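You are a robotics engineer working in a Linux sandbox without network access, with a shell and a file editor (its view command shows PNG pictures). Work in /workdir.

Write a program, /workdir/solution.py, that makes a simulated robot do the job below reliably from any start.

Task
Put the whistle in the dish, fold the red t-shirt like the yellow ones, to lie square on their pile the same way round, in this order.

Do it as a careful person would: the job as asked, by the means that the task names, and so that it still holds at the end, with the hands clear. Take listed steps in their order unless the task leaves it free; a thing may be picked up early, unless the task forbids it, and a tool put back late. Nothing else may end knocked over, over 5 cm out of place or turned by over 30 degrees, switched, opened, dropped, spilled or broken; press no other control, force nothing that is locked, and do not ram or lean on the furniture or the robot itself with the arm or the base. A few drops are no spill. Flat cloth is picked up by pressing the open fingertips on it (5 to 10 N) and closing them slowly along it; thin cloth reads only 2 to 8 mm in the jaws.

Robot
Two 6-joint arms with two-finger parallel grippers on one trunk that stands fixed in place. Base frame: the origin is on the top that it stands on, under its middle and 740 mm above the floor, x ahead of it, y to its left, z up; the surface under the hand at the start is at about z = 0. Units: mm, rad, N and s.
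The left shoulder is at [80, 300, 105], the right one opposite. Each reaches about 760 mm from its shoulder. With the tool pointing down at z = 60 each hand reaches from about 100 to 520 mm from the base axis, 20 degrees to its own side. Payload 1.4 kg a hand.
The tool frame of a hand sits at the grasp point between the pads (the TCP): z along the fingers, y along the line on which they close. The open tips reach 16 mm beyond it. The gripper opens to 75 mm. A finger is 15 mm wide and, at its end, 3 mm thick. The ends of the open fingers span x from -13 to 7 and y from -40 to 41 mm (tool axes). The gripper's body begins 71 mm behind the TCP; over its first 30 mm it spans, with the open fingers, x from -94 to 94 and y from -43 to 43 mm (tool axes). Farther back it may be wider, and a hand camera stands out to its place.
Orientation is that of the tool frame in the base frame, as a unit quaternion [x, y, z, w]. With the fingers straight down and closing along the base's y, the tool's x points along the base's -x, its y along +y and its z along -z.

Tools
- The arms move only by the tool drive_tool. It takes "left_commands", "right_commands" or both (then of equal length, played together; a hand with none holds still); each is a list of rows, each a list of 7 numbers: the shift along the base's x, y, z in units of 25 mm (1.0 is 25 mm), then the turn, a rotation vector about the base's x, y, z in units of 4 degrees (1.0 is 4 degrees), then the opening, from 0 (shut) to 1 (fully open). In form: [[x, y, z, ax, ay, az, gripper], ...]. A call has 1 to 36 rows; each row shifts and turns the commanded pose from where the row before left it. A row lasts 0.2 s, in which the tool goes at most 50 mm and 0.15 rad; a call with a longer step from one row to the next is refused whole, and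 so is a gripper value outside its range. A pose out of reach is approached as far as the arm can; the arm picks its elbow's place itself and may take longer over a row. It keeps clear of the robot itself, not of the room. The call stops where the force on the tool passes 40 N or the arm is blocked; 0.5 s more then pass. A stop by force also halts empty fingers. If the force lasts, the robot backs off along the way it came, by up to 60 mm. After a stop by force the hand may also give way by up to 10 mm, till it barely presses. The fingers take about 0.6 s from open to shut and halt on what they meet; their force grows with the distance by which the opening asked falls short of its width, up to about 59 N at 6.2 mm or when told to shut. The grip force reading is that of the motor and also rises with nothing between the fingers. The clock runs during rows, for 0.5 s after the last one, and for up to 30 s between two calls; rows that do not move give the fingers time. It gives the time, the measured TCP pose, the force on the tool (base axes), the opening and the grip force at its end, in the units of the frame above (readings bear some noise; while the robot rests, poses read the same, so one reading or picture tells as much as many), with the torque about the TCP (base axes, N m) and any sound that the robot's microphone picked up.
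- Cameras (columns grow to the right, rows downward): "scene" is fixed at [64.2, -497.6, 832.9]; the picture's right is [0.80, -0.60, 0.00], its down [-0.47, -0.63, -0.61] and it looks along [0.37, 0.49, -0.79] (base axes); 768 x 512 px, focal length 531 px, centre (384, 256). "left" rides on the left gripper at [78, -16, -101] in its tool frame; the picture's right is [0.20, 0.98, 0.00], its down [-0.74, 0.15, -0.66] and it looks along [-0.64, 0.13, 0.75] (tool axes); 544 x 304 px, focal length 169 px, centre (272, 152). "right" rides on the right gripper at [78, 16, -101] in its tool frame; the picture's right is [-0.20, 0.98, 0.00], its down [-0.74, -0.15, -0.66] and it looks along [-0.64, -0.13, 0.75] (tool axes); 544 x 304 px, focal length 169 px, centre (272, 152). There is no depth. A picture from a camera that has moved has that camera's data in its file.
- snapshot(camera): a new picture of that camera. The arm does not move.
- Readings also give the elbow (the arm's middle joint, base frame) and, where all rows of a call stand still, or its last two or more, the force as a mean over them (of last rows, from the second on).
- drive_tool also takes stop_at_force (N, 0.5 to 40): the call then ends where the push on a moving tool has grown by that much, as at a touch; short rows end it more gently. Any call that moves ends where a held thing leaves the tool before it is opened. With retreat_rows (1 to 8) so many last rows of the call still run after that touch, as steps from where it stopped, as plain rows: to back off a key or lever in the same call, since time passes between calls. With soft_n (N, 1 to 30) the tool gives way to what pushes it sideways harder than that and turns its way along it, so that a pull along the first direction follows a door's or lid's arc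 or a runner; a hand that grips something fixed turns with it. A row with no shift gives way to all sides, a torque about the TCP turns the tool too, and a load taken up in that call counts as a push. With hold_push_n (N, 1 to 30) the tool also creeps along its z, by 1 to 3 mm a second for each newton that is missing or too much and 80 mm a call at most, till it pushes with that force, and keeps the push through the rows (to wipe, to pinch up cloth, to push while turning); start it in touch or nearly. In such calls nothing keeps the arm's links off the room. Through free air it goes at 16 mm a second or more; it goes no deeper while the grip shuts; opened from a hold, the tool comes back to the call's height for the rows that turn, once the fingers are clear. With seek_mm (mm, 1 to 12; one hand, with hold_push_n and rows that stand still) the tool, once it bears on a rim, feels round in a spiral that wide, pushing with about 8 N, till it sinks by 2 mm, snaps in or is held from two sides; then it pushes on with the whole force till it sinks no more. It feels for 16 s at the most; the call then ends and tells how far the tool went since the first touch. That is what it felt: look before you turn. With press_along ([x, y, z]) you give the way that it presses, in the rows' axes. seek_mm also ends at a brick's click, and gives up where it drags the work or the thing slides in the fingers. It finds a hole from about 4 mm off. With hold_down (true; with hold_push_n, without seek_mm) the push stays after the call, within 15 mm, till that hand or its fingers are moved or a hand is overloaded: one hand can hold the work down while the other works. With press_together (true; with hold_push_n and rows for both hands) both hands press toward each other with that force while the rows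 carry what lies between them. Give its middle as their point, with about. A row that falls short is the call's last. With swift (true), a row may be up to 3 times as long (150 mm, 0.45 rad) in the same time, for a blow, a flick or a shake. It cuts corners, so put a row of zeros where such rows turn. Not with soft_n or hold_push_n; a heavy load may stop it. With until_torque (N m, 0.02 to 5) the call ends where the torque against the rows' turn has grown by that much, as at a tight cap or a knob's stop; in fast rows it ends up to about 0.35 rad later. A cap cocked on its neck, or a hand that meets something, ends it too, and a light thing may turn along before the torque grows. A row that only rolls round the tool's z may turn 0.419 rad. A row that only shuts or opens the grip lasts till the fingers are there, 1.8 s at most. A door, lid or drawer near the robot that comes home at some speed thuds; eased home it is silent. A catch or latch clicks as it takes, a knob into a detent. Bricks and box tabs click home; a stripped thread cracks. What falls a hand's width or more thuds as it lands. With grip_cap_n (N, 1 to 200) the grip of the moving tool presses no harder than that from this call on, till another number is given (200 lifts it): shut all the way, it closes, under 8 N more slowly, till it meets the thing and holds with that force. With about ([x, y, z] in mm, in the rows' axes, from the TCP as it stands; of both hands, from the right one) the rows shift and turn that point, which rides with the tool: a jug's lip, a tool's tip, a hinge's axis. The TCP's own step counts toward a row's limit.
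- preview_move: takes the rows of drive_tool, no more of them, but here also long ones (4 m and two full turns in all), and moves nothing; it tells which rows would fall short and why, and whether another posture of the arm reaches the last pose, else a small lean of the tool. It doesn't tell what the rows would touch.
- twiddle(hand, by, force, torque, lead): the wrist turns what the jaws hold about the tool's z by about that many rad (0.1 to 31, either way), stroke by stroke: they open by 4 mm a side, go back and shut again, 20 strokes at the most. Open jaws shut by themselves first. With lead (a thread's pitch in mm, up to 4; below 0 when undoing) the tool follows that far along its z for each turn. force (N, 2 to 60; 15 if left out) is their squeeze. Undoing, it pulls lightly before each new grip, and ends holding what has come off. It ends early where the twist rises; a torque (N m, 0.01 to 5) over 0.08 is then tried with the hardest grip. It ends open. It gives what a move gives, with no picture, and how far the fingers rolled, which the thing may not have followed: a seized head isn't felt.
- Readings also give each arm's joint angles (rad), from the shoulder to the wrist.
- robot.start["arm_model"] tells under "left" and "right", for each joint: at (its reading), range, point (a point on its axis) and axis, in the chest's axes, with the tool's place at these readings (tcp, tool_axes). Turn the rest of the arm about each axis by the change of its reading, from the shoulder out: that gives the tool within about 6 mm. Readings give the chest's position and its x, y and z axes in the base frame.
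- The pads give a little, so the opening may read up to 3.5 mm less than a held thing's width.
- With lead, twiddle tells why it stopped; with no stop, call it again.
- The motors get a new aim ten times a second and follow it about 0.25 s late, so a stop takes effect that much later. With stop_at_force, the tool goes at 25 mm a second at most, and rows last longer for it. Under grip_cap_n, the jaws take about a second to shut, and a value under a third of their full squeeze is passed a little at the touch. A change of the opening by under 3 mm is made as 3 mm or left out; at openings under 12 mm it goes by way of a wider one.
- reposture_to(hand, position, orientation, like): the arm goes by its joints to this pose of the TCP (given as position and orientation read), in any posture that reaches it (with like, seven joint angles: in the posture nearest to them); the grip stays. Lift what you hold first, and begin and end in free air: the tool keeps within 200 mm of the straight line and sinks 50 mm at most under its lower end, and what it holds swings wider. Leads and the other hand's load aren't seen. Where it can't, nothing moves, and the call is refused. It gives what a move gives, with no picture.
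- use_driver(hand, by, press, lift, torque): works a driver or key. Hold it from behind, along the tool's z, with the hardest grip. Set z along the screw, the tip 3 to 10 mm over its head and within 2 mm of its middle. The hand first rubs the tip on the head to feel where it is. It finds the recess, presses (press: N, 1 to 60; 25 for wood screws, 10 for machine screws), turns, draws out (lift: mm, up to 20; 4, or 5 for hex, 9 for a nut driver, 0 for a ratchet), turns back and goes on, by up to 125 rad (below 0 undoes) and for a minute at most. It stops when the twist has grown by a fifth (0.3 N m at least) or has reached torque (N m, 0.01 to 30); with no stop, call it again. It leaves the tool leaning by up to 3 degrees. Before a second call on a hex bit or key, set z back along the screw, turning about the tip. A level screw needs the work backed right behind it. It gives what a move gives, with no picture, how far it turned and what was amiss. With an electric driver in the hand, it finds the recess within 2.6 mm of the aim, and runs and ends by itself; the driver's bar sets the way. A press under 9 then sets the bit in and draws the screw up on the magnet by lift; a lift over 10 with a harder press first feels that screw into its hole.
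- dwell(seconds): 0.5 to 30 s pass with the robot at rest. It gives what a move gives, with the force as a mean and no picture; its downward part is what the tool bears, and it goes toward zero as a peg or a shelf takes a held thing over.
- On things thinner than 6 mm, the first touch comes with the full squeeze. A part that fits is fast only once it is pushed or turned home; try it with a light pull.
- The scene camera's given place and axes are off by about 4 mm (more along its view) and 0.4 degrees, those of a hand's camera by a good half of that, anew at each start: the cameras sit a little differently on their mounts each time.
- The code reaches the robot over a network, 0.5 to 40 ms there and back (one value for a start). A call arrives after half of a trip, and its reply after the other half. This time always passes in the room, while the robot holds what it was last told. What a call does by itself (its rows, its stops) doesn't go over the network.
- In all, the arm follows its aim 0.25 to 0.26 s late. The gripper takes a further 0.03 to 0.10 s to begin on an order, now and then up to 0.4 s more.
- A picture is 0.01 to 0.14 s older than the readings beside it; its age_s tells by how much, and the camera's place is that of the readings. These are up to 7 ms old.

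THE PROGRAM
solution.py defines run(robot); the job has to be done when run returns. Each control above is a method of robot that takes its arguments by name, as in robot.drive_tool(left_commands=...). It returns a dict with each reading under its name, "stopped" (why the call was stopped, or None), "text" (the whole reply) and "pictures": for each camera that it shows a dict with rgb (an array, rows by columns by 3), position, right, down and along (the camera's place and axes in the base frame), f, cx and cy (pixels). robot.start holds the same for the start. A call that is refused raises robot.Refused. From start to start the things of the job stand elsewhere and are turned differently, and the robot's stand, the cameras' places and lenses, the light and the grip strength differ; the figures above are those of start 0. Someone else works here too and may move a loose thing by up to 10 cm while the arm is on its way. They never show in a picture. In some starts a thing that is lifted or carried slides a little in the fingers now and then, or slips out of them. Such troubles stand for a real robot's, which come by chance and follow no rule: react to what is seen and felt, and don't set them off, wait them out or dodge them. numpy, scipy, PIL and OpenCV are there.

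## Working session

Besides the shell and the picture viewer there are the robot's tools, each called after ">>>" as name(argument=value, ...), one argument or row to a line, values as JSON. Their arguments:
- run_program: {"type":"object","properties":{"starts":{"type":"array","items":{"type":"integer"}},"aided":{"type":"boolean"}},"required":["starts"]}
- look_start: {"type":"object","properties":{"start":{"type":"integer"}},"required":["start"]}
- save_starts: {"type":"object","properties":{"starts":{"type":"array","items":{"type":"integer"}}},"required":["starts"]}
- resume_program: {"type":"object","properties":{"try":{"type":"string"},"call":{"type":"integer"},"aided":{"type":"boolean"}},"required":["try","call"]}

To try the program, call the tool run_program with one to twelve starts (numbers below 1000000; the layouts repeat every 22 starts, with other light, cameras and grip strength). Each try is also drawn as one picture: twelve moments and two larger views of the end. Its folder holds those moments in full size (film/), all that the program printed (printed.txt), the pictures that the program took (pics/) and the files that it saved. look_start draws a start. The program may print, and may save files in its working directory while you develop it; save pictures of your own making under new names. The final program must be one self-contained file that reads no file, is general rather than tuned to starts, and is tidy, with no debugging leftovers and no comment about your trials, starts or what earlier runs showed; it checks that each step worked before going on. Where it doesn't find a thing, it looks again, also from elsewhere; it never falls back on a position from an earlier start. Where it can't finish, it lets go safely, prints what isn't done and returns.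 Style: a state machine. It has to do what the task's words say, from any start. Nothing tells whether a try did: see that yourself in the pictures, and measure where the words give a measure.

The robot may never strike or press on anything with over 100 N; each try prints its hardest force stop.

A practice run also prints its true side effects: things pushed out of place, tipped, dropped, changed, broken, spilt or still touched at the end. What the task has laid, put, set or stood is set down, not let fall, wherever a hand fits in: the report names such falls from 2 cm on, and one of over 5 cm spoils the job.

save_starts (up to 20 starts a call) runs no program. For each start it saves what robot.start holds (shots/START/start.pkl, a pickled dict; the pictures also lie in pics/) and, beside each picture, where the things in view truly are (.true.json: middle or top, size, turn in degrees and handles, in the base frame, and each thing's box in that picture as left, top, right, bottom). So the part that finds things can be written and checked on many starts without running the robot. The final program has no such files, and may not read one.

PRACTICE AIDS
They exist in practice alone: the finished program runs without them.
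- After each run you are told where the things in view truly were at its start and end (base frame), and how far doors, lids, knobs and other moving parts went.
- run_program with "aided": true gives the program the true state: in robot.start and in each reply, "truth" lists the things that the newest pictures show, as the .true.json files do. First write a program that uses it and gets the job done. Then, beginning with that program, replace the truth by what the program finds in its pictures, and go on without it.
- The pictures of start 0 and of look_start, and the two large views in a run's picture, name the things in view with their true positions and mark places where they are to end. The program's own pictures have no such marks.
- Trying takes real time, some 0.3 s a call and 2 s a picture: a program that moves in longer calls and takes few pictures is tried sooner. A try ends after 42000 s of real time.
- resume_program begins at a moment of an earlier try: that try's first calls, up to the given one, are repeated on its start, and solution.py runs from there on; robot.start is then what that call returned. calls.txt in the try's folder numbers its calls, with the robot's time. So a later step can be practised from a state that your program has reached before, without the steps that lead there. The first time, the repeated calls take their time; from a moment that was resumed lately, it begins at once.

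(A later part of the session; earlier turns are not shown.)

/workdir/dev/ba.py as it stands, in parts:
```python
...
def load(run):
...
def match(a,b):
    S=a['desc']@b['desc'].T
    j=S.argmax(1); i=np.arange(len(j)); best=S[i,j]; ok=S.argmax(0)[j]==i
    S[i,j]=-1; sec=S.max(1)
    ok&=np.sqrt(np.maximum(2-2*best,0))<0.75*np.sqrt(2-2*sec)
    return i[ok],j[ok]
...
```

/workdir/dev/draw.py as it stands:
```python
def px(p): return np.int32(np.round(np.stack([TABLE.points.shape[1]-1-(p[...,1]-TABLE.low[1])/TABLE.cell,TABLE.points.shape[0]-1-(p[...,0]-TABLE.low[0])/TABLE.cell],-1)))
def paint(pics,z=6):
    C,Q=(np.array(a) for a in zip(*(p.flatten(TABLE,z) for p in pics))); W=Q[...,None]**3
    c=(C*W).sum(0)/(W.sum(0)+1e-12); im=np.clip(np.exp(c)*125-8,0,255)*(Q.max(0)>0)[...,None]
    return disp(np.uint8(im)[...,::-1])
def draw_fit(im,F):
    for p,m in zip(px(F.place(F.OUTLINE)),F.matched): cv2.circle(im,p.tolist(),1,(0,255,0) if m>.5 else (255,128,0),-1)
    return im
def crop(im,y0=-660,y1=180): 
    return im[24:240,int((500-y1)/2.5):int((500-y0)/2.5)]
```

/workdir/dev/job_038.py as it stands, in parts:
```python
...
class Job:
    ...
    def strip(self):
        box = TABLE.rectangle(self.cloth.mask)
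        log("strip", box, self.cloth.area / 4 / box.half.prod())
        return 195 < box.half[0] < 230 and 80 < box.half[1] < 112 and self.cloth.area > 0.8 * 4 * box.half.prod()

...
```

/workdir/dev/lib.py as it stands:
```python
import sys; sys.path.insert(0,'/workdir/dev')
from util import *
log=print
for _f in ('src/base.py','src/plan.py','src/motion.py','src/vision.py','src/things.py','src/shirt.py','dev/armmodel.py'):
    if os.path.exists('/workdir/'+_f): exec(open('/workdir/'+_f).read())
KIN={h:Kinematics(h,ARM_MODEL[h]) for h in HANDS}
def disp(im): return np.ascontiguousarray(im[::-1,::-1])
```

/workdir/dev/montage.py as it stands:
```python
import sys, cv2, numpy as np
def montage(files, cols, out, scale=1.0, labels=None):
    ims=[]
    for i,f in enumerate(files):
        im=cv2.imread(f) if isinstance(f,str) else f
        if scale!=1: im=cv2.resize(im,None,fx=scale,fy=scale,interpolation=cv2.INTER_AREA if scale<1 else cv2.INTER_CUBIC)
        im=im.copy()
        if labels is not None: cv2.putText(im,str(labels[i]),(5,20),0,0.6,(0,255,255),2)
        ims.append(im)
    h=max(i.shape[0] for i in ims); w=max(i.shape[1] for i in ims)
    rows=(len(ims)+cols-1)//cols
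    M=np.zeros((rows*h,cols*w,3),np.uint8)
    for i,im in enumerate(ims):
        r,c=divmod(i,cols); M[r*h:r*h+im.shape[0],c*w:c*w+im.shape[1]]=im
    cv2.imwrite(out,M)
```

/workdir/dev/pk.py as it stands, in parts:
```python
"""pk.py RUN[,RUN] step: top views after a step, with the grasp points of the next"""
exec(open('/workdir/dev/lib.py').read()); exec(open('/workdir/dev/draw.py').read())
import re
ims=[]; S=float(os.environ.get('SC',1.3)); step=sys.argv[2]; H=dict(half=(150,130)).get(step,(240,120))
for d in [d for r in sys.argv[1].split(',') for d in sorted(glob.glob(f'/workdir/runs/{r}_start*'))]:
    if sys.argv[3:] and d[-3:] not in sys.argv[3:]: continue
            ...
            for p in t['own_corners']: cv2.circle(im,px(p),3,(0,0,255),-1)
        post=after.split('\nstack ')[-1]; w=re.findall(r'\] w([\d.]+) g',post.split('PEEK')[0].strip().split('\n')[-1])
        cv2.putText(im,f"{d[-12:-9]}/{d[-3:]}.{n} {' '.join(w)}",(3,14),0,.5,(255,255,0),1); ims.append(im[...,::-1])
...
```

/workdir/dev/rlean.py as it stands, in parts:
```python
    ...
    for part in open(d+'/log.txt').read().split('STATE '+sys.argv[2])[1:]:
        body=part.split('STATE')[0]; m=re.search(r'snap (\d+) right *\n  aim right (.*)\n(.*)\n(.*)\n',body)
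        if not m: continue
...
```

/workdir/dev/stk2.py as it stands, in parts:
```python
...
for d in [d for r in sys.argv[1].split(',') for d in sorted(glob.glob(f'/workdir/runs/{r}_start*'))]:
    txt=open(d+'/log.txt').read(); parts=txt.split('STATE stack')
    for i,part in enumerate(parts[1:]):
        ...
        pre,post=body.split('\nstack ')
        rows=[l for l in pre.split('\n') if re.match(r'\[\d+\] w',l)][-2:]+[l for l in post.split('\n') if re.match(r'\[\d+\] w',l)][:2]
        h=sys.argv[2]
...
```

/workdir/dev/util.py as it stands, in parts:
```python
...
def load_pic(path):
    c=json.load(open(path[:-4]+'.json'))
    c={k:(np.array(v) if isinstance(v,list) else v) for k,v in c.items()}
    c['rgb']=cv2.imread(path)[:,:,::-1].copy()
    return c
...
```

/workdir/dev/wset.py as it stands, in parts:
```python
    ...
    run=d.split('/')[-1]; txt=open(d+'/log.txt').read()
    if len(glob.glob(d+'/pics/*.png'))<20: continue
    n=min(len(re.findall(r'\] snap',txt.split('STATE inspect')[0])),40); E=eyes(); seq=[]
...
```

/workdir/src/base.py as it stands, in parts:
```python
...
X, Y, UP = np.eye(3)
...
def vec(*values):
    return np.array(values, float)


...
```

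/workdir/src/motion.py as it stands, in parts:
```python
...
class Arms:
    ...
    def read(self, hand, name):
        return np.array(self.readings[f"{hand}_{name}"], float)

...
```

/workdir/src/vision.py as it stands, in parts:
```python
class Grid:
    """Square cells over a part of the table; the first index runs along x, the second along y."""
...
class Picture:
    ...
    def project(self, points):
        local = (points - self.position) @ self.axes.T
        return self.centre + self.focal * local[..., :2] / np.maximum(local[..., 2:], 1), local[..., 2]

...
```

View /workdir/dev/m0.png

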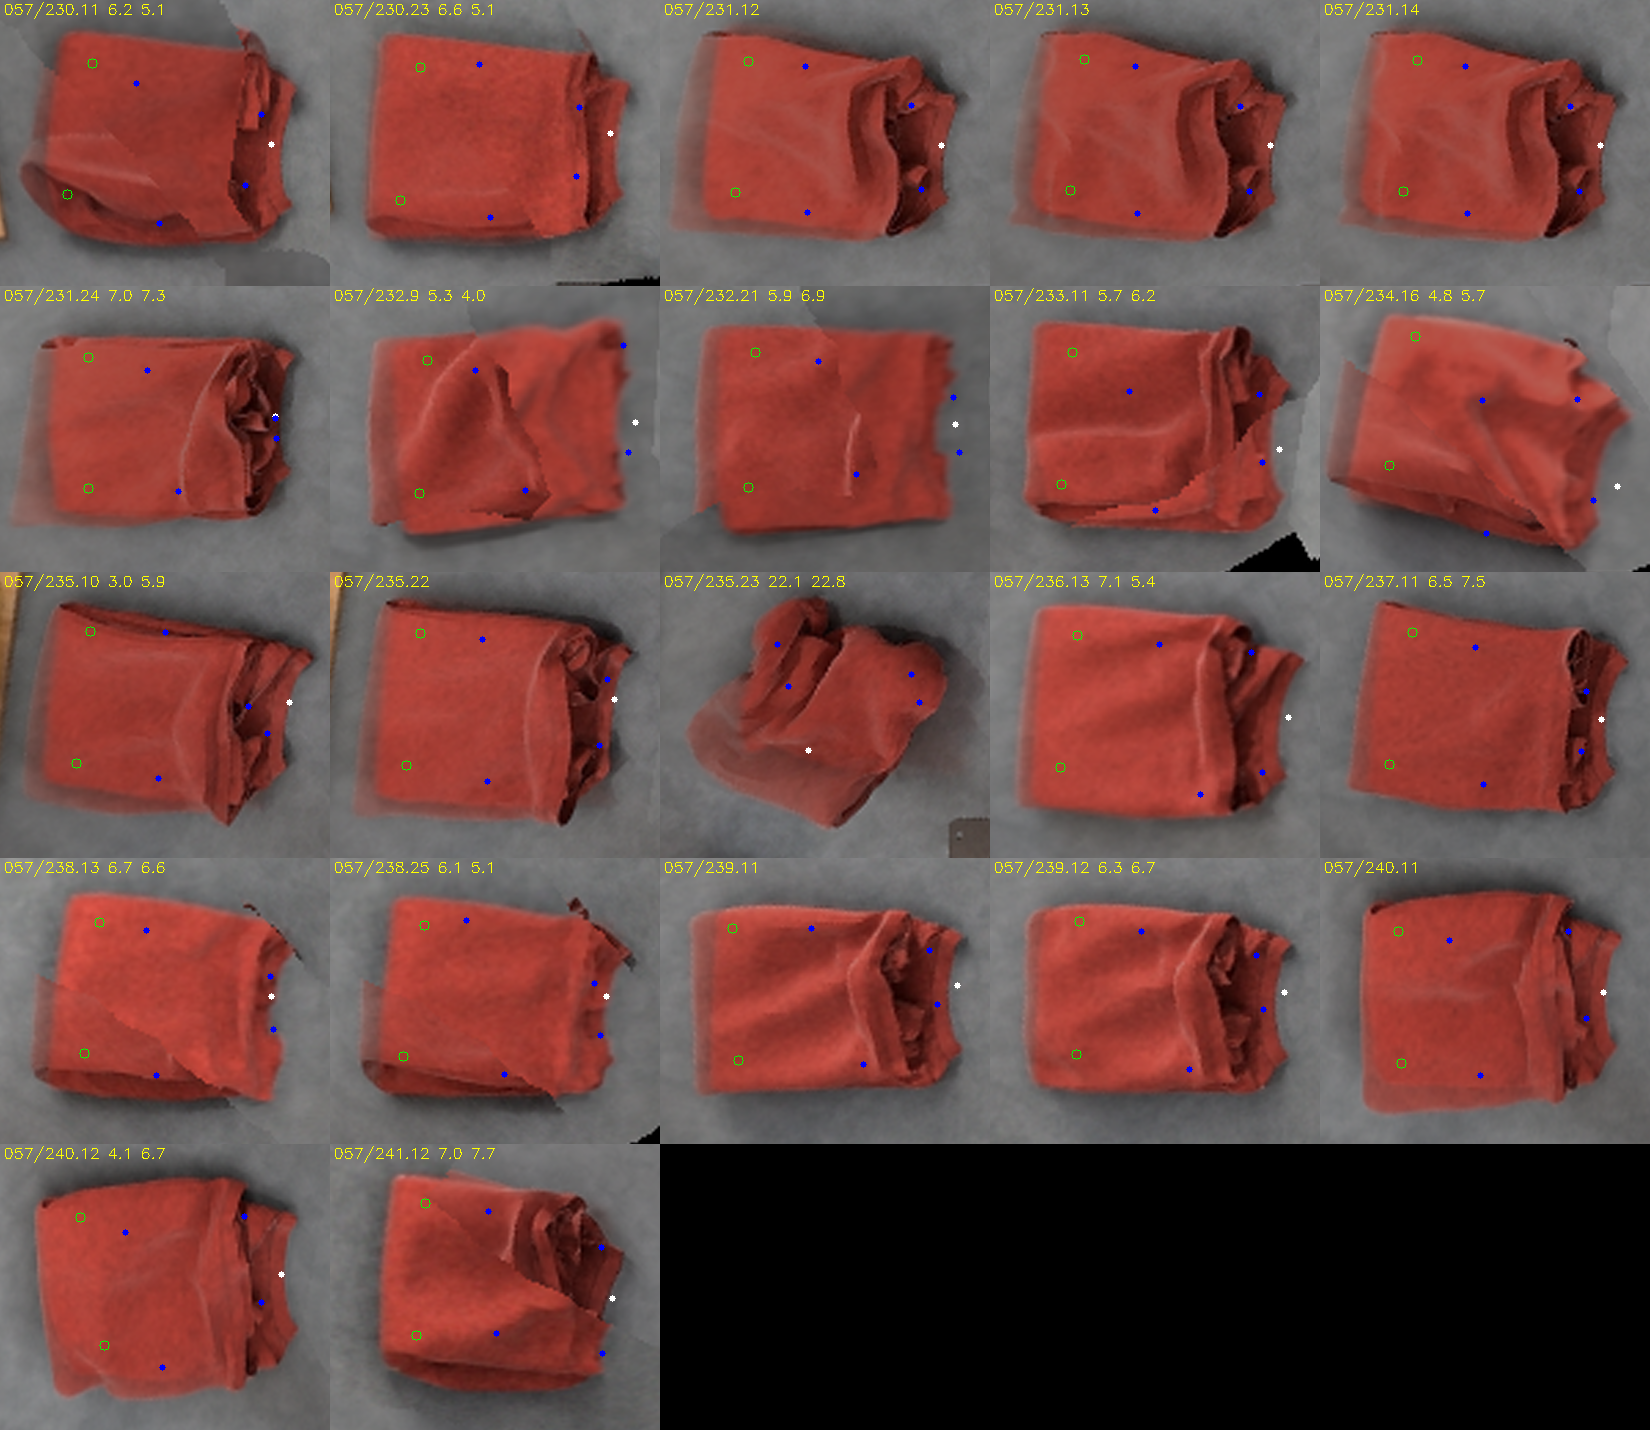

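```bash
cd /workdir; cat src/shirt.py | sed -n 1,200p; ls runs/060_start261/pics | tail -3; ls runs/057_start236/pics | tail -3
```

```text
class Cloth:
    """The red shirt as it lies on the table."""

    def __init__(self, view):
        parts = blobs(TABLE.closed(TABLE.opened(view.red, 3), 5))
        if not parts or parts[0].sum() * TABLE.cell ** 2 < 8000:
            raise Stuck("the red shirt is not in sight")
        near = TABLE.grown(parts[0], 30)
        red = np.any([part for part in parts if (part & near).any()], axis=0)
        white = (view.whiteness > 0.2) & TABLE.closed(red, 75)
        self.mask = ndimage.binary_fill_holes(TABLE.closed(red | white, 5))
        self.print = TABLE.opened(self.mask & ~red & (view.light > np.median(view.light[red]) + 0.45), 3)
        self.level, self.red, self.light = view.level, red, np.float32(view.light)
        self.points = TABLE.points[self.mask]
        self.centre = self.points.mean(axis=0)
        self.area = len(self.points) * TABLE.cell ** 2
        self.face_up = self.print.sum() * TABLE.cell ** 2 > 250
        self.depth = cv2.GaussianBlur(TABLE.depth(self.mask), (0, 0), 1.5)
        slope = -np.stack(np.gradient(self.depth), axis=-1)
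        self.normals = slope / (norm(slope)[..., None] + 1e-6)
        rim = TABLE.grown(self.mask, 8) & ~self.mask
        self.hidden = (rim & ~view.seen).sum() / rim.sum()

    def extreme(self, outward, near=None, radius=50):
        """The cloth's farthest point in a direction, or the farthest one near a given point."""
        points = self.points
        if near is not None:
            distances = norm(points - near)
            points = points[distances < max(radius, distances.min() + 15)]
        reach = points @ outward
        return points[reach > reach.max() - 3].mean(axis=0)

    def shift_in(self, view, points, guess, misses):
        """How far the outline has shifted at these points of a newer view: the guess, plus the miss that fits best."""
        points = points[TABLE.sample(view.seen, points) > 0]
        wrong = TABLE.sample(self.mask, points - guess - misses[:, None]) != TABLE.sample(view.red, points)
        return guess + misses[(wrong.sum(axis=1) * TABLE.cell ** 2 + 15 * norm(misses)).argmin()]

    def nearest_edge(self, point):
        rim = TABLE.points[np.abs(self.depth) < TABLE.cell]
        return rim[norm(rim - point).argmin()]

    def inward(self, point):
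        return unit(self.points[norm(self.points - point) < 60].mean(axis=0) - point)

    def inside_corner(self, end, side, from_end, from_side):
        """The point so far inside the cloth from the edges that face these two directions."""
        reach = self.points @ end
        across = (self.points @ side)[np.abs(reach - reach.max() + 45) < 10].max() - from_side
        return self.rim(across * side, end) - from_end * end

    def rim(self, point, way):
        """Where a line through the point leaves the cloth for good."""
        aside = norm(np.cross(self.points - point, way))
        return point + way * ((self.points[aside < aside.min() + 6] - point) @ way).max()

    def collar(self, box):
        """The point midway between the collar's tips, at the rear end of the folded shirt's rectangle."""
        tips = [self.extreme(-heading(box.yaw), box.centre + turn(box.yaw * UP) @ vec(-box.half[0], side, 0), 40)
                for side in (-56, 56)]
        middle = box.local(sum(tips) / 2)
        return box.centre + turn(box.yaw * UP) @ vec(middle[0], np.clip(middle[1], -10, 10), 0)

    def ends(self):
        """The two points that lie farthest apart, the left one first."""
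        ways = heading(np.radians(np.arange(0, 180, 5)))
        way = ways[np.ptp(self.points @ ways.T, axis=0).argmax()]
        return self.extreme(way), self.extreme(-way)

    def box(self, yaw):
        """The rectangle that the cloth's straight edges follow, with its yaw nearest to the given one."""
        def edges(k):
            local = self.points @ turn(yaw * UP)
            places = np.percentile(local[:, 1 - k], range(10, 91, 8), method="nearest")
            lanes = [local[np.abs(local[:, 1 - k] - at) < 4, k] for at in places]
            return places, np.array([(lane.min() - 0.5, lane.max() + 0.5) for lane in lanes])

        yaw += wrap(TABLE.rectangle(TABLE.opened(self.mask, 25)).yaw - yaw, np.pi / 2)
        places, sides = edges(1)
        yaw += np.clip(np.polyfit(places, sides.mean(axis=1), 1)[0], -0.2, 0.2)
        low, high = np.transpose([np.median(edges(k)[1], axis=0) for k in (0, 1)])
        return Block(turn(yaw * UP) @ at_height(low + high, 0) / 2, yaw, (high - low) / 2, 0.0)

    def excess(self, box):
        """How far the cloth sticks out of a rectangle, along it and across it."""
        return np.abs(box.local(self.points)[:, :2]).max(axis=0) - box.half

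    def cover(self, box):
        """The share of a rectangle that the cloth covers."""
        return self.mask[box.holds(TABLE.points)].mean()

    def neckline(self, box):
        """The lowest point of the collar's double seam, in the axes of the folded shirt's rectangle."""
        seams = np.minimum(cv2.morphologyEx(self.light, cv2.MORPH_BLACKHAT, TABLE.disc(6)), 0.2)
        seams *= (self.depth > 6) & ~TABLE.grown(self.print, 10)
        places = Grid((10 - box.half[0], -50), (70 - box.half[0], 51), 2.5).points.reshape(-1, 1, 3)
        arcs = (places - 40 * X + radius * heading(np.linspace(-1.1, 1.1, 21)) for radius in (40, 52, 55, 58))
        inner, *outer = (TABLE.sample(seams, box.centre + arc @ turn(-box.yaw * UP), 1).mean(axis=1) for arc in arcs)
        return places[(inner + np.max(outer, axis=0)).argmax(), 0]

    def creases(self, box):
        """How much the shading varies over the folded shirt's plain parts, apart from its rim and collar."""
        marks = TABLE.grown(~self.red & (self.depth > 12), 10) | (norm(box.local(TABLE.points) + box.half[0] * X) < 72)
        plain = (self.depth > 20) & ~marks
        return detail(self.light, plain)[plain].std() if plain.any() else np.inf

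    def flaws(self, pile):
        """The flaws of the shirt as it lies folded on the pile, each as a share of what is allowed."""
        if not self.face_up:
            return {"print": np.inf}
        box = self.box(pile.yaw)
        on_pile, size = pile.local(self.points)[:, :2], np.ptp(box.local(self.points)[:, :2], axis=0)
        return {"edges": np.abs(np.array([on_pile.max(axis=0), -on_pile.min(axis=0)]) - FOLDED_HALF).max() / 24,
                "size": max(*np.abs(size - 2 * FOLDED_HALF), *2 * (FOLDED_HALF - box.half)) / 24,
                "outline": (self.excess(box) / (18, 15)).max(),
                "turn": abs(box.yaw - pile.yaw) / 0.14,
                "squareness": (1 - self.area / size.prod()) / 0.22,
                "creases": self.creases(box) / 0.075,
                "print": np.abs(box.local(TABLE.points[self.print]).mean(axis=0) - 42 * X).max() / 30,
                "collar": abs(self.neckline(box)[1]) / 24}


def trace(corners, step):
    """Evenly spaced points round a counter-clockwise polygon, and the outward normals there."""
    points, normals = [], []
    for a, b in zip(corners, np.roll(corners, -1, axis=0)):
        count = max(round(norm(b - a) / step), 1)
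        points += [a + (b - a) * (k + 0.5) / count for k in range(count)]
        normals += [np.cross(unit(b - a), UP)] * count
    return np.array(points), np.array(normals)


class Shape:
    """The outline of the shirt when it has been laid out in a certain way (x ahead, y to the left).

    The edge nearer than x = loose is the one that the hands let go of, and may lie anyhow."""

    def __init__(self, name, corners, loose, give):
        self.name, self.loose, self.give = name, loose, give
        self.corners = np.array(corners, float) @ np.eye(2, 3)
        outline, normals = trace(self.corners, 12)
        firm = outline[:, 0] > loose
        self.outline, self.normals = outline[firm], normals[firm]
        self.middle = outline.mean(axis=0)
        self.knots = self.middle + np.array([(x, y, 0) for x in range(-180, 181, 120) for y in range(-240, 241, 120)])

    def basis(self, points):
        """The ways in which the shape can be bent, stretched and shifted."""
        bumps = np.exp(-(norm(points[..., None, :] - self.knots) / 130) ** 2)
        return np.concatenate([self.give * bumps, 0.006 * self.give * (points - self.middle)[..., :2],
                               30 + 0 * points[..., :1]], axis=-1)


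SLANT = ((0, 0), (185, 150), (200, 120), (285, 130), (275, 275), (245, 350), (180, 425), (110, 455), (0, 490))
BY_SLEEVES = Shape("by sleeves", ((-15, -235), (15, -240), (75, -205), (85, -158), (335, -150), (335, 150), (85, 158),
                                  (75, 205), (15, 240), (-15, 235)), 0, 8)
HEM_RIGHT = Shape("hem right", SLANT, 5, 14)
HEM_LEFT = Shape("hem left", [(x, -y) for x, y in SLANT[::-1]], 5, 14)
SIDEWAYS = Shape("sideways", ((-115, -395), (-56, -427), (0, -412), (56, -427), (128, -388), (248, -310), (198, -232),
                              (155, -245), (150, 0), (-115, 0)), -70, 8)
SHAPES = (BY_SLEEVES, HEM_RIGHT, HEM_LEFT, SIDEWAYS)


class Fit:
    """A shape, placed and bent so as to follow the cloth's outline."""

    def __init__(self, cloth, shape):
        self.cloth, self.shape = cloth, shape
        _, self.middle, angle = max((self.placing(a) for a in np.radians(np.arange(-30, 31, 5))), key=lambda p: p[0])
        self.rotation = turn(angle * UP)
        basis = shape.basis(shape.outline)
        self.bend = np.zeros((basis.shape[1], 2))
        for spread in (30, 30, 22, 22, 16, 16, 12, 12):
            depth, normals, agree = self.compare()
            weights = agree / (1 + (depth / np.where(depth > 0, 2 * spread, spread)) ** 2) ** 2 / 8 ** 2
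            rows = (basis[:, :, None] * normals[:, None, :]).reshape(len(basis), -1)
            wanted = depth + rows @ self.bend.ravel()
            self.bend = np.linalg.solve((rows.T * weights) @ rows + np.eye(rows.shape[1]),
                                        (rows.T * weights) @ wanted).reshape(-1, 2)
        depth, _, agree = self.compare()
        self.matched = agree * np.exp(-(depth / 9) ** 2)
        region = self.region(self.place(trace(shape.corners, 10)[0]))
        near = ((TABLE.points - self.middle) @ self.rotation + shape.middle)[..., 0] < shape.loose + 20
        self.odd = ((region != cloth.mask) * np.where(near, 0.3, 1)).sum() / region.sum()
        self.score = self.matched.mean() - 2 * self.odd - 0.005 * (self.bend ** 2).sum()

    def placing(self, angle):
        """Where the stiff shape fits best at this angle: how well, the place of its middle, the angle."""
        cloth, shape, cell, half = self.cloth, self.shape, 4 * TABLE.cell, 32
        edge = np.exp(-(cloth.depth / 22) ** 2)[..., None] * cloth.normals
        image = cv2.blur(np.float32(np.dstack([edge, cloth.mask])), (4, 4))[::4, ::4]
        rotation = turn(angle * UP)

        def cells(points):
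            return np.int32(((points - shape.middle) @ rotation.T)[:, :2] / cell + half + 0.5)

        layers = np.zeros((3, 2 * half + 1, 2 * half + 1), np.float32)
        layers[(slice(2), *cells(shape.outline).T)] = (shape.normals @ rotation.T)[:, :2].T
454_left.png
455_right.json
455_right.png
298_left.png
299_right.json
299_right.png
```

```bash
cd /workdir; cat src/plan.py | sed -n 1,200p
```

```text
class Stuck(Exception):
    """A step could not be planned or did not work."""


class Pose(namedtuple("Pose", "position axes grip")):
    @classmethod
    def from_tip(cls, tip, axes, grip):
        return cls(tip - TIP_MM * axes[..., 2], axes, grip)

    @property
    def tip(self):
        return self.position + TIP_MM * self.axes[..., 2]


Shortlist = namedtuple("Shortlist", "index costs joints balls")
Grasp = namedtuple("Grasp", "pose follow azimuth bearing")


def flip_roll(run_bearing, direction):
    """How far a hand has to roll to follow an edge that it has taken when that is turned over in this direction."""
    return 2 * wrap(bearing(direction) - run_bearing)


class Block(namedtuple("Block", "centre yaw half top")):
    """An upright box on the table; half holds half of its length, which runs along yaw, and of its width."""

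    def local(self, points):
        return (points - self.centre) @ turn(self.yaw * UP)

    def holds(self, points, margin=0.0):
        return (np.abs(self.local(points)[..., :2]) < self.half + margin).all(axis=-1)

    def corners(self):
        return self.centre + np.array([(1, 1, 0), (-1, 1, 0), (-1, -1, 0), (1, -1, 0)]) * vec(*self.half, 0) @ turn(-self.yaw * UP)


class Spot(namedtuple("Spot", "point bearing play run tilts lean", defaults=(0 * X,))):
    """Where to take cloth. One fingertip runs along the table to the point, in the direction of the
    bearing (give or take play), while the other one stands on the cloth. The tool takes one of the tilts,
    the first if it can, so that the running finger stays down however thick the cloth is. Across the run,
    the fingers should point along lean, by as many radians as it is long."""

    @classmethod
    def pinch(cls, point, bearing=0.0, play=np.pi):
        return cls(point, bearing, play, 17.0, (0.0,))

    @classmethod
    def edge(cls, point, bearing, play=0.5, tilt=0.0):
        return cls(point, bearing, play, 39.0, (tilt, tilt / 2, 0.0) if tilt else (0.0,))


class Planner:
    """Picks tool orientations that are in reach and keep the arms clear of the room and of each other."""

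    RADII = Kinematics.RADII
    TILTS = np.concatenate([np.zeros((1, 3))] + [
        np.radians(size) * heading(np.linspace(0, 2 * np.pi, min(3 + size // 2, 24), endpoint=False))
        for size in range(7, 100, 7)])
    TURNS = (turn(TILTS)[:, None] @ turn(np.outer((0, -0.4, 0.4), UP))).reshape(-1, 3, 3)
    TURN_COSTS = (norm(TILTS)[:, None] ** 2 + vec(0, 0.12, 0.12)).ravel()
    NUDGES = 0.06 * (np.indices((3,) * 6).reshape(6, -1).T - 1)
    LEAST_RADIUS = ((120, 200, 280, 480), (92, 117, 141, 200))
    TRUNK = [Block(vec(0, 0, 0), 0.0, vec(25, 25), 900.0), Block(vec(0, 0, 0), 0.0, vec(45, 45), 130.0)]

    def __init__(self, model):
        self.kin = {h: Kinematics(h, model[h]) for h in HANDS}
        self.body = self.TRUNK + [Block(kin.base, 0.0, vec(38, 102), 68.0) for kin in self.kin.values()]
        self.blocks = []
        self.errors = dict.fromkeys(HANDS, 0)

    def balls(self, hand, joints):
        return self.kin[hand].balls(joints) + self.errors[hand]

    def clearance(self, balls):
        """Least distance of an arm, fingers aside, from the table, the blocks and its own base."""
        centres, radii = balls[..., 6:-2, :], self.RADII[6:-2]
        distances = [centres[..., 2]]
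        for block in self.body + self.blocks:
            distances.append(norm(np.maximum(np.abs(block.local(centres)) - vec(*block.half, block.top), 0)))
        return np.minimum((np.min(distances, axis=0) - radii).min(axis=-1),
                          gap(balls[..., 13:, :], self.RADII[13:], balls[..., :6, :], self.RADII[:6]))

    def crowding(self, balls, other_balls, room=50):
        """A cost for the two arms coming close."""
        distance = gap(balls[..., 2:, :], self.RADII[2:], other_balls[..., 2:, :], self.RADII[2:])
        return np.maximum(room - distance, 0) / 16

    def risk(self, rows):
        """The worst cost for closeness along rows of poses of both hands; over 3 means a touch."""
        balls = [self.balls(h, kin.inverse(*(np.array([row[h][k] for row in rows]) for k in (0, 1)))[0])
                 for h, kin in self.kin.items()]
        return max(self.crowding(*balls).max(), *((12 - self.clearance(b).min()) / 8 for b in balls), 0)

    def parting(self, joints):
        """Small steps of both arms' joints that lead up and apart, until there is plenty of room."""
        for _ in range(8):
            if not self.crowding(*(self.balls(h, q) for h, q in joints.items()), 120):
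                return
            for hand, kin in self.kin.items():
                tried = np.clip(joints[hand] + self.NUDGES, kin.low + 0.03, kin.high - 0.03)
                balls = self.balls(hand, tried)
                costs = (self.crowding(balls, self.balls(other(hand), joints[other(hand)]), 150) + norm(self.NUDGES)
                         + np.maximum(25 - self.clearance(balls), 0) / 5 + np.maximum(120 - balls[:, -1, 2], 0) / 20)
                joints[hand] = tried[costs.argmin()]
            yield dict(joints)

    def shortlist(self, hand, positions, axes, costs, count=180):
        """The cheapest of the candidate poses that suit one arm alone."""
        kin = self.kin[hand]
        joints, margin = kin.inverse(positions, axes)
        index = np.flatnonzero(margin > 0.05)
        if len(index) == 0:
            raise Stuck("a place is out of reach")
        index = index[np.argsort(costs[index])][:3 * count]
        balls = self.balls(hand, joints[index])
        costs = costs[index] + np.maximum(18 - self.clearance(balls), 0) / 10
        order = np.argsort(costs)[:count]
        return Shortlist(index[order], costs[order], joints[index[order]], balls[order])

    def pair(self, lists):
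        """The cheapest entry of each hand's shortlist such that the arms stay apart, and the cost."""
        if len(lists) == 1:
            return {h: found.index[0] for h, found in lists.items()}, min(f.costs[0] for f in lists.values())
        left, right = lists["left"], lists["right"]
        best = (np.inf, 0, 0)
        for i, cost in enumerate(left.costs):
            if cost + right.costs[0] >= best[0]:
                break
            costs = cost + right.costs + self.crowding(right.balls, left.balls[i])
            best = min(best, (costs.min(), i, costs.argmin()))
        return {"left": left.index[best[1]], "right": right.index[best[2]]}, best[0]

    def grasps(self, spots, goals, swing=0.0, over=None):
        """How each hand takes its spot, and the cost. On the hands' way to their goals the cloth is to
        swing round the vertical by so much and, if over gives a direction, to be turned over."""
        lists, found = {}, {}
        for hand, spot in spots.items():
            kin = self.kin[hand]
            tilt, lean, off, flip = (a.ravel() for a in np.meshgrid(
                spot.tilts, np.radians(np.linspace(-30, 45, 11)), np.linspace(-1, 1, 7) * min(spot.play, 1.35),
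                (-np.pi / 2, np.pi / 2)))
            own = kin.azimuth(spot.point)
            ahead, azimuth = heading(spot.bearing + off), own + wrap(spot.bearing + off + flip - own)
            last = azimuth + swing + (0 if over is None else flip_roll(spot.bearing + off, over))
            axes = turn(np.cross(ahead, UP) * tilt[:, None]) @ tool_frame(azimuth, lean)
            grip = max(0.45, (spot.run + 2) / OPEN_MM)
            to_lead = axes[:, :, 1] * np.sign(flip)[:, None] * (grip * OPEN_MM / 2 + 1)
            positions = spot.point + 4 * UP - spot.run * ahead - TIP_MM * axes[:, :, 2] - to_lead
            joints, margin = kin.inverse(positions, axes)
            costs = (1.8 * (spot.tilts[0] - tilt) + 2 * (lean - heading(azimuth) @ spot.lean) ** 2
                     + 0.2 * np.abs(off) / spot.play + 0.05 * (azimuth - own) ** 2
                     + np.clip(np.abs(last - kin.azimuth(goals[hand])) - 1.7, 0, 1.5)
                     + 2.0 * (over is not None) * (np.abs(azimuth - own) > 2.05)
                     + np.maximum(12 - self.clearance(self.balls(hand, joints)), 0) / 10
                     + 9.0 * (margin < 0.05) + (kin.inverse(positions + 45 * UP, axes)[1] < 0.03))
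            follow = (spot.run * ahead + to_lead) * vec(1, 1, 0)
            lists[hand] = self.shortlist(hand, positions + follow, axes, costs)
            found[hand] = (positions, axes, grip, follow, azimuth, spot.bearing + off)
        picks, cost = self.pair(lists)
        result = {}
        for hand, k in picks.items():
            positions, axes, grip, *rest = found[hand]
            result[hand] = Grasp(Pose(positions[k], axes[k], grip), *(values[k] for values in rest))
        return result, cost

    def corrected(self, hand, grasp, shift, twist):
        """A grasp shifted, and turned by as much of a rotation vector as the arm can reach."""
        position = grasp.pose.position + shift
        for share in (1, 0.7, 0.4, 0):
            axes = turn(share * twist) @ grasp.pose.axes
            if all(self.kin[hand].inverse(position + step, axes)[1] > 0 for step in (20 * UP, grasp.follow)):
                break
        return grasp._replace(pose=Pose(position, axes, grasp.pose.grip))

    def astride(self, hand, point, yaw, now, like=None):
        """Tool axes that close across the yaw at a point, the same way round as now if that will do:
        as upright as can be, or leaning like the given ones."""
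        flip, lean, tilt = (a.ravel() for a in np.meshgrid((0, np.pi), np.radians(np.arange(-40, 41, 4)),
                                                           np.radians(np.arange(-28, 29, 4))))
        axes = turn(heading(yaw) * tilt[:, None]) @ tool_frame(yaw + flip, lean)
        costs = norm((axes[:, 2] - (-UP if like is None else like[2])) * vec(1, 3, 0))
        costs += 2.0 * (self.kin[hand].inverse(point + 40 * UP, axes)[1] < 0.05) + 0.15 * (axes[:, :, 1] @ now[:, 1] < 0)
        return axes[self.shortlist(hand, point, axes, costs).index[0]]

    def within_reach(self, hand, tip, room=0):
        """A place for the fingertips, shifted along x as far as the arm needs."""
        x, y, z = tip - self.kin[hand].base
        near, far = (np.interp(z, *self.LEAST_RADIUS) + room) ** 2 - y * y, 710 ** 2 - y * y - (z - 105) ** 2
        return tip + X * (np.clip(x, np.sqrt(max(near, 0)), np.sqrt(max(far, 100 ** 2))) - x)

    def easy(self, hand, position, azimuth, tip=0):
        """Fingers down and tipped by a rotation vector, leaning outward the more the higher they are."""
        own = self.kin[hand].azimuth(position)
        lean = np.interp(position[2], (140, 470), (0, 1.25)) * heading(own - np.pi / 2)
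        room = norm((position - self.kin[hand].base)[:2]) - np.interp(position[2], *self.LEAST_RADIUS)
        roll = np.interp(room, (0, 30), (0.95, 1.9))
        return turn(lean + tip) @ tool_frame(own + np.clip(azimuth - own, -roll, roll))
```

```bash
cd /workdir; cat src/vision.py
```

```text
class Grid:
    """Square cells over a part of the table; the first index runs along x, the second along y."""

    def __init__(self, low, high, cell):
        self.low, self.cell = at_height(low, 0), cell
        steps = [np.arange(a, b, cell) for a, b in zip(low[:2], high[:2])]
        self.points = np.stack(np.meshgrid(*steps, [0.0], indexing="ij"), axis=-1)[:, :, 0]

    def sample(self, image, points, order=0):
        index = np.moveaxis((points - self.low)[..., :2], -1, 0) / self.cell
        return ndimage.map_coordinates(image.astype(np.float32), index, order=order, mode="nearest")

    def depth(self, mask):
        """Distance to the outline of the mask: above zero inside it, below zero outside."""
        inside, outside = (cv2.distanceTransform(np.uint8(m), cv2.DIST_L2, 5) for m in (mask, ~mask))
        return np.where(mask, inside - 0.5, 0.5 - outside) * self.cell

    def disc(self, radius):
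        size = 2 * int(radius / self.cell + 0.5) + 1
        return cv2.getStructuringElement(cv2.MORPH_ELLIPSE, (size, size))

    def opened(self, mask, radius):
        return cv2.morphologyEx(np.uint8(mask), cv2.MORPH_OPEN, self.disc(radius)) > 0

    def closed(self, mask, radius):
        return cv2.morphologyEx(np.uint8(mask), cv2.MORPH_CLOSE, self.disc(radius)) > 0

    def grown(self, mask, radius):
        return cv2.dilate(np.uint8(mask), self.disc(radius)) > 0

    def rectangle(self, mask):
        """The tightest rectangle round a mask, with the bearing of its long side."""
        centre, size, angle = cv2.minAreaRect(np.float32(self.points[mask][:, :2]))
        angle = np.radians(angle) + (np.pi / 2 if size[0] < size[1] else 0)
        return Block(at_height(centre, 0), wrap(angle, np.pi), (vec(max(size), min(size)) + self.cell) / 2, 0.0)

    def hull(self, mask):
        cells = np.int32(np.argwhere(mask)[:, ::-1])
        return cv2.fillConvexPoly(np.zeros(mask.shape, np.uint8), cv2.convexHull(cells), 1) > 0


TABLE = Grid((40, -800), (680, 500), 2.5)


def blobs(mask):
    """The connected parts of a mask, largest first."""
    labels, count = ndimage.label(mask)
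    sizes = np.bincount(labels.ravel())[1:]
    return [labels == k + 1 for k in np.argsort(-sizes)[:min(count, 8)]]


def detail(image, mask):
    """An image without its noise and its slow changes, within a mask."""
    fine, coarse = (cv2.GaussianBlur(np.float32(image * mask), (0, 0), spread)
                    / (cv2.GaussianBlur(np.float32(mask), (0, 0), spread) + 1e-6) for spread in (1.2, 7))
    return (fine - coarse) * mask


class Picture:
    """A camera picture, with the robot's own parts blanked out."""

    def __init__(self, data, balls, radii, gripper=None):
        self.rgb = np.float32(data["rgb"])
        self.position = np.array(data["position"], float)
        self.axes = np.array([data["right"], data["down"], data["along"]], float)
        self.focal, self.centre = data["f"], vec(data["cx"], data["cy"]) - 0.5
        self.neutral, self.trust, self.misreading = np.zeros(3), 1.0, np.zeros((2, 3))
        self.clear = np.full(self.rgb.shape[:2], 255, np.uint8)
        for pixel, depth, radius in zip(*self.project(balls), radii):
            if depth > radius + 20:
                stretch = np.hypot(1, norm(pixel - self.centre) / self.focal)
                cv2.circle(self.clear, np.int32(pixel).tolist(), int((radius + 8) * self.focal / depth * stretch), 0, -1)
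        if gripper is not None:
            hull = cv2.convexHull(np.int32(self.project(gripper)[0]))
            cv2.fillConvexPoly(self.clear, hull, 0)
            cv2.polylines(self.clear, [hull], True, 0, 9)

    def project(self, points):
        local = (points - self.position) @ self.axes.T
        return self.centre + self.focal * local[..., :2] / np.maximum(local[..., 2:], 1), local[..., 2]

    def flatten(self, grid, z):
        """Logarithms of the colours seen on the level z, against the table top's own, and how well
        each cell is seen (0: not at all)."""
        points = grid.points + z * UP
        pixels, depth = self.project(points)
        pixels = np.float32(np.clip(pixels, -9, 9999))
        colours = cv2.remap(self.rgb, pixels, None, cv2.INTER_LINEAR, borderMode=cv2.BORDER_REPLICATE)
        seen = (cv2.remap(self.clear, pixels, None, cv2.INTER_LINEAR) == 255) & (depth > 1)
        distance = norm(points - self.position)
        steepness = (self.position[2] - z) / distance
        quality = seen * (steepness > 0.35) * steepness ** 2 * self.focal / distance
        return np.log(colours + 8) - self.neutral, self.trust * quality

    def table_colour(self):
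        """The commonest grey on the table, or None where too little of it shows."""
        colours, quality = self.flatten(TABLE, 0)
        colours = colours[(quality > 0) & (np.abs(TABLE.points[..., 0] - 305) < 195)]
        colours = colours[np.abs(np.diff(colours)).max(axis=1) < 0.25]
        return np.median(colours, axis=0) if len(colours) > 500 else None


class View:
    """What pictures show on one level, sorted by colour; each cell comes from those that see it best."""

    def __init__(self, pictures, z, choosy=3):
        colours, quality = (np.array(a) for a in zip(*(picture.flatten(TABLE, z) for picture in pictures)))
        weights = (quality / (quality.max(axis=0) + 1e-9))[..., None] ** choosy
        colours = (colours * weights).sum(axis=0) / (weights.sum(axis=0) + 1e-9)
        self.level, self.seen = z, quality.max(axis=0) > 0
        self.light = colours.mean(axis=-1)
        red_green, green_blue = colours[..., 0] - colours[..., 1], colours[..., 1] - colours[..., 2]
        self.grey = self.seen & (np.abs(red_green) < 0.22) & (np.abs(green_blue) < 0.22)
        self.red = self.seen & (red_green - green_blue > 0.35) & (red_green > 0.45)
        self.yellow = self.seen & (green_blue - red_green > 0.25) & (green_blue > 0.45)
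        self.warmth = self.seen * np.minimum(red_green + green_blue, 4 * np.minimum(red_green, green_blue + 0.05))
        self.whiteness = self.seen * (self.light - np.abs(red_green) / 2 - np.abs(green_blue))
        self.bare = self.grey & (np.abs(self.light) < 0.4)

    def grain(self):
        """The fine pattern of the bare table top, and where that shows."""
        bare = ~TABLE.grown(~self.bare, 8)
        return np.clip(detail(self.light, bare), -0.05, 0.05), bare


class Eyes:
    """Takes pictures, and finds where a hand camera truly is from the pattern of the table top."""

    POLE = np.outer(np.arange(30, 900, 25), UP)
    POLE_RADII = np.where(POLE[:, 2] < 130, 45, 18)
    ARM_RADII = np.maximum(Kinematics.RADII, 38)

    def __init__(self, arms):
        self.arms = arms
        self.neutral = {}
        self.grain, self.weight = np.zeros((2,) + TABLE.points.shape[:2], np.float32)
        self.errors = {h: [] for h in HANDS}

    def picture(self, camera):
        data = self.arms.robot.snapshot(camera=camera)["pictures"][camera]
        balls = [self.arms.kin[h].balls(self.arms.joints(h))[:12 if h == camera else None] for h in HANDS]
        radii = [self.ARM_RADII[:len(b)] for b in balls]
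        picture = Picture(data, np.vstack(balls + [self.POLE]), np.concatenate(radii + [self.POLE_RADII]),
                          self.gripper_hull(camera) if camera in HANDS else None)
        if self.neutral.get(camera) is None:
            self.neutral[camera] = picture.table_colour()
        if self.neutral[camera] is not None:
            picture.neutral = self.neutral[camera]
        if camera in HANDS:
            tcp, axes = self.arms.pose(camera).position, picture.axes
            local = axes @ (tcp - picture.position)
            if self.register(picture):
                self.errors[camera].append((tcp, picture.position + local @ picture.axes - tcp,
                                            turn_between(axes.T, picture.axes.T)))
            else:
                picture.trust = 0.3
                picture.position = picture.position + self.error(camera, tcp)
            picture.misreading = self.misreading(camera, tcp)
        return picture

    def misreading(self, hand, point):
        """The shift and the turn by which a hand near this point truly differs from how it is read."""
        if not self.errors[hand]:
            return np.zeros((2, 3))
        known = np.array(self.errors[hand])
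        return np.average(known[:, 1:], axis=0, weights=1 / (norm(known[:, 0] - point) ** 2 + 30 ** 2) ** 2)

    def error(self, hand, point):
        return self.misreading(hand, point)[0] * vec(1, 1, 0)

    def gripper_hull(self, hand):
        pose, half = self.arms.pose(hand), self.arms.width(hand) / 2
        outline = ((5, half + 3, 12), (-14, half + 3, 16), (-2, half + 22, -62), (-80, half + 30, -55),
                   (-10, 62, -75), (-10, 55, -105), (-80, 55, -130))
        return pose.position + np.array([(x, side * y, z) for side in (-1, 1) for x, y, z in outline]) @ pose.axes.T

    def learn(self, picture):
        """Add the table's pattern from a picture of known pose, where none is known yet."""
        pattern, bare = View([picture], 0).grain()
        new = bare & (self.weight == 0) & (picture.trust == 1)
        self.grain[new], self.weight[new] = pattern[new], 1

    def matches(self, picture, reach):
        """Points of the table as the picture places them, and where their pattern truly lies."""
        pattern, bare = View([picture], 0).grain()
        padded, side, pairs = np.pad(self.grain, reach), 12, []
        for i in range(side, len(bare) - side, 7):
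            for j in range(side, len(bare[0]) - side, 7):
                patch = np.s_[i - side:i + side, j - side:j + side]
                if bare[patch].mean() > 0.7 and self.weight[patch].mean() > 0.6:
                    window = padded[i - side:i + side + 2 * reach, j - side:j + side + 2 * reach]
                    _, score, _, at = cv2.minMaxLoc(cv2.matchTemplate(window, pattern[patch], cv2.TM_CCOEFF_NORMED))
                    if score > 0.45:
                        pairs.append(TABLE.points[i, j] + np.outer((0, TABLE.cell), vec(at[1] - reach, at[0] - reach, 0)))
        return np.swapaxes(np.reshape(pairs, (-1, 2, 3)), 0, 1)

    def register(self, picture):
        """Correct the picture's pose; tells whether that worked."""
        position, axes, change = picture.position, picture.axes, np.zeros(6)

        def pose(change):
            return position + 9 * change[:3], axes @ turn(0.06 * change[3:]).T

        def misses(change):
            place, turned = pose(change)
            world = rays @ turned
            return (place - world * place[2] / world[:, 2:] - true)[:, :2]

        def residuals(change, spread):
            miss = misses(change)
            return np.append(miss / np.hypot(spread, norm(miss))[:, None], change / 2)

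        for reach, spreads in ((24, (25, 10, 5)), (8, (5, 3)), (4, (3,))):
            seen, true = self.matches(picture, reach)
            if len(seen) < 12:
                break
            rays = (seen - picture.position) @ picture.axes.T
            for spread in spreads:
                change = optimize.least_squares(residuals, change, args=(spread,), max_nfev=30).x
            picture.position, picture.axes = pose(change)
        else:
            if (norm(misses(change)) < 3).sum() > max(10, 0.6 * len(seen)) and np.abs(change).max() < 4:
                return True
        picture.position, picture.axes = position, axes
        return False
```

```bash
cd /workdir; ls runs/060_start261/pics | sed -n 225,240p | tr '\n' ' '; cat runs/060_start261/pics/279_right.json; cat dev/util.py | head -40; cat runs/060_start261/state_114.json | cut -c1-900
```

```text
303_left.json 303_left.png 305_left.json 305_left.png 306_right.json 306_right.png 309_left.json 309_left.png 310_right.json 310_right.png 318_scene.json 318_scene.png 319_left.json 319_left.png 320_right.json 320_right.png import pickle, json, numpy as np, cv2, sys, glob, os
sys.path.insert(0,'/workdir/dev')
from montage import montage
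def load_pic(path):
    c=json.load(open(path[:-4]+'.json'))
    c={k:(np.array(v) if isinstance(v,list) else v) for k,v in c.items()}
    c['rgb']=cv2.imread(path)[:,:,::-1].copy()
    return c
def project(c,P):
    d=np.asarray(P,float)-c['position']
    z=d@c['along']
    return np.stack([c['cx']+c['f']*(d@c['right'])/z, c['cy']+c['f']*(d@c['down'])/z],-1), z
def top(c,z=0,x0=-100,x1=700,y0=-900,y1=550,res=2.0,grid=True):
    xs=np.arange(x1,x0,-res); ys=np.arange(y1,y0,-res)
    X,Y=np.meshgrid(xs,ys,indexing='ij')
    uv,d=project(c,np.stack([X,Y,np.full_like(X,z)],-1))
    uv[d<=1]=-10
    im=cv2.remap(c['rgb'][:,:,::-1],(uv[...,0]-.5).astype('f4'),(uv[...,1]-.5).astype('f4'),cv2.INTER_CUBIC)
    im=np.ascontiguousarray(im)
    if grid:
        for x in range(int(np.ceil(x0/100))*100,int(x1),100):
            for y in range(int(np.ceil(y0/100))*100,int(y1),100):
                p=(int((y1-y)/res),int((x1-x)/res)); cv2.drawMarker(im,p,(0,255,0),cv2.MARKER_CROSS,5,1)
            cv2.putText(im,str(x),(0,int((x1-x)/res)),0,0.35,(0,255,255),1)
        for y in range(int(np.ceil(y0/100))*100,int(y1),100):
            cv2.putText(im,str(y),(int((y1-y)/res)-10,10),0,0.35,(0,255,255),1)
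    return im
{"stopped": null, "time": 398.6, "left_position": [341.9, 21.1, 77.6], "left_orientation": [-0.056, 0.943, -0.214, -0.25], "left_force": [-3.6, 2.4, -2.4], "left_ft_torque": [-0.07, 0.0, 0.01], "left_gripper_width": 56.2, "left_grip_force": 0.1, "left_joint angles": [0.483, 0.819, 0.0, 1.101, 1.466, 0.939, 0.522], "left_elbow": [248.1, 200.9, 285.1], "right_position": [212.1, 26.2, 78.8], "right_orientation": [-0.075, 0.957, 0.044, 0.276], "right_force": [-0.4, 0.9, 0.3], "right_ft_torque": [-0.01, 0.01, -0.04], "right_gripper_width": 56.4, "right_grip_force": 0.0, "right_joint angles": [1.253, 0.14, 0.0, 1.887, 0.792, 2.046, 1.018], "right_elbow": [78.0, -246.1, 366.1], "left joints allow a turn about the tool's z of": [2.618, -1.571], "chest position": [0.1, -0.2, 104.9], "chest axes": [[1.0, 0.0, 0.0], [0.0, 1.0, 0.0], [0.0, 0.0, 1.0]], "truth": [{"name": "whistle", "centre": [519.0, cat: runs/060_start261/pics/279_right.json: No such file or directory
```

```bash
cd /workdir; ls runs/060_start261/pics | grep png | tr '\n' ' ' | sed 's/.png//g'; grep -n "snap 11[34] " runs/060_start261/log.txt; sed -n 275,290p runs/060_start261/calls.txt | cut -c1-100; for d in runs/05[79]* runs/060*; do echo -n "$(ls $d/pics | grep -c png) "; done
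```

```text
000_left 000_right 000_scene 001_scene 003_scene 004_left 005_right 007_scene 008_left 009_right 011_scene 012_left 013_right 015_left 026_left 035_scene 036_left 037_right 039_scene 040_left 041_right 043_right 054_scene 055_left 056_right 058_left 059_right 062_right 077_scene 078_left 079_right 081_left 082_right 096_scene 097_left 098_right 100_left 101_right 115_scene 116_left 117_right 119_left 120_right 130_scene 131_left 132_right 134_left 135_right 137_left 138_right 140_right 150_scene 151_left 152_right 156_scene 157_left 158_right 160_right 169_scene 170_left 171_right 173_right 182_scene 183_left 184_right 186_left 187_right 198_scene 199_left 200_right 202_left 203_right 213_scene 214_left 215_right 217_left 218_right 230_scene 231_left 232_right 234_left 235_right 244_scene 245_left 246_right 248_left 249_right 251_left 252_right 254_right 262_scene 263_left 264_right 267_scene 268_left 269_right 271_left 272_right 275_left 276_right 278_right 285_scene 286_scene 287_left 288_right 292_scene 293_left 294_right 297_scene 298_left 299_right 301_left 303_left 305_left 306_right 309_left 310_right 318_scene 319_left 320_right 324_scene 325_left 326_right 329_left 331_left 332_scene 334_scene 335_left 336_right 339_right 341_right 351_scene 352_left 353_right 355_right 363_scene 364_left 365_right 367_left 368_right 380_scene 381_left 382_right 384_scene 385_left 386_right 388_scene 389_left 390_right 392_right 400_scene 401_left 402_right 404_left 405_right 407_right 419_scene 420_left 421_right 423_left 424_right 434_scene 435_left 436_right 438_left 439_right 450_scene 451_left 452_right 454_left 455_right 438:[278] snap 113 left 
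439:[279] snap 114 right 
275 394.9 s snapshot
276 397.1 s drive_tool
277 398.6 s drive_tool
278 398.6 s snapshot
279 398.8 s snapshot
280 400.8 s drive_tool
281 403.7 s drive_tool
282 405.6 s drive_tool
283 411.3 s drive_tool
284 412.2 s drive_tool
285 412.9 s drive_tool
286 412.9 s snapshot
287 412.9 s snapshot
288 412.9 s snapshot
289 416.4 s drive_tool
290 417.3 s drive_tool
193 190 176 122 148 167 118 103 212 168 150 112 223 168 154 176 187 115 160 172 211 164 187 206 155 189 135 168 144 161 131 171 182 170 219 188 
```

```bash
cd /workdir; cat > dev/bite.py <<'E'
"""bite.py RUN[,RUN] hand: the hover picture before the stack's grasp, as a top view in the frame of the readings, with the fingertips"""
exec(open('/workdir/dev/lib.py').read()); exec(open('/workdir/dev/draw.py').read())
import re
ims=[]; S=float(os.environ.get('SC',2)); h=sys.argv[2]; H=70; Z=float(os.environ.get('Z',10))
for d in [d for r in sys.argv[1].split(',') for d in sorted(glob.glob(f'/workdir/runs/{r}_start*'))]:
    txt=open(d+'/log.txt').read(); parts=txt.split('STATE stack'); F=[f for f in sorted(glob.glob(d+'/pics/*.png')) if '/000_' not in f]
    for i,part in enumerate(parts[1:]):
        body=part.split('STATE')[0]
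        if '\nstack ' not in body or 'PEEK' not in body: continue
        pre,post=body.split('\nstack ')
        k=int(re.findall(r'snap (\d+) '+h,pre)[-1]); c=load_pic(F[k-1]); assert h in F[k-1]
        rows=[l for l in pre.split('\n') if re.match(r'\[\d+\] w',l)][-2:]
        P=[(vec(*eval(p)),float(w)) for l in rows for p,w in re.findall(r'\| '+h[0]+r' (\[.*?\]) F\[.*?\] w([\d.]+)',l)]
        st=json.load(open(f'{d}/state_{k:03d}.json')); A=Rotation.from_quat(st[h+'_orientation']).as_matrix()
        m=P[1][0]+16*A[:,2]; m0=m*vec(1,1,0)
        g=Grid((-H,-H),(H,H),1/S); uv,z=project(c,g.points+m0+Z*UP)
        im=cv2.remap(c['rgb'][...,::-1].copy(),np.float32(uv-.5),None,cv2.INTER_CUBIC)[::-1,::-1].copy()
        px=lambda p:(int((H-(p[1]-m[1]))*S),int((H-(p[0]-m[0]))*S))
        cv2.circle(im,px(m),4,(0,255,0),1)
        for s in (-1,1): cv2.circle(im,px(P[0][0]+16*A[:,2]+s*P[0][1]/2*A[:,1]),3,(255,255,0),-1)
        w=re.findall(r'\] w([\d.]+) g',post.split('PEEK')[0].strip().split('\n')[-1])[h=='right']
        cv2.putText(im,f"{d[-12:-9]}/{d[-3:]} w{w} z{m[2]:.0f} {re.findall(r'aim '+h+r' .*miss (.*)',pre)[-1]}",(3,14),0,.42,(0,255,255),1); ims.append(im)
montage(ims,int(os.environ.get('COLS',6)),'/workdir/dev/m0.png')
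E
python3 dev/bite.py 057,060 right
```

```text
(no output)
```

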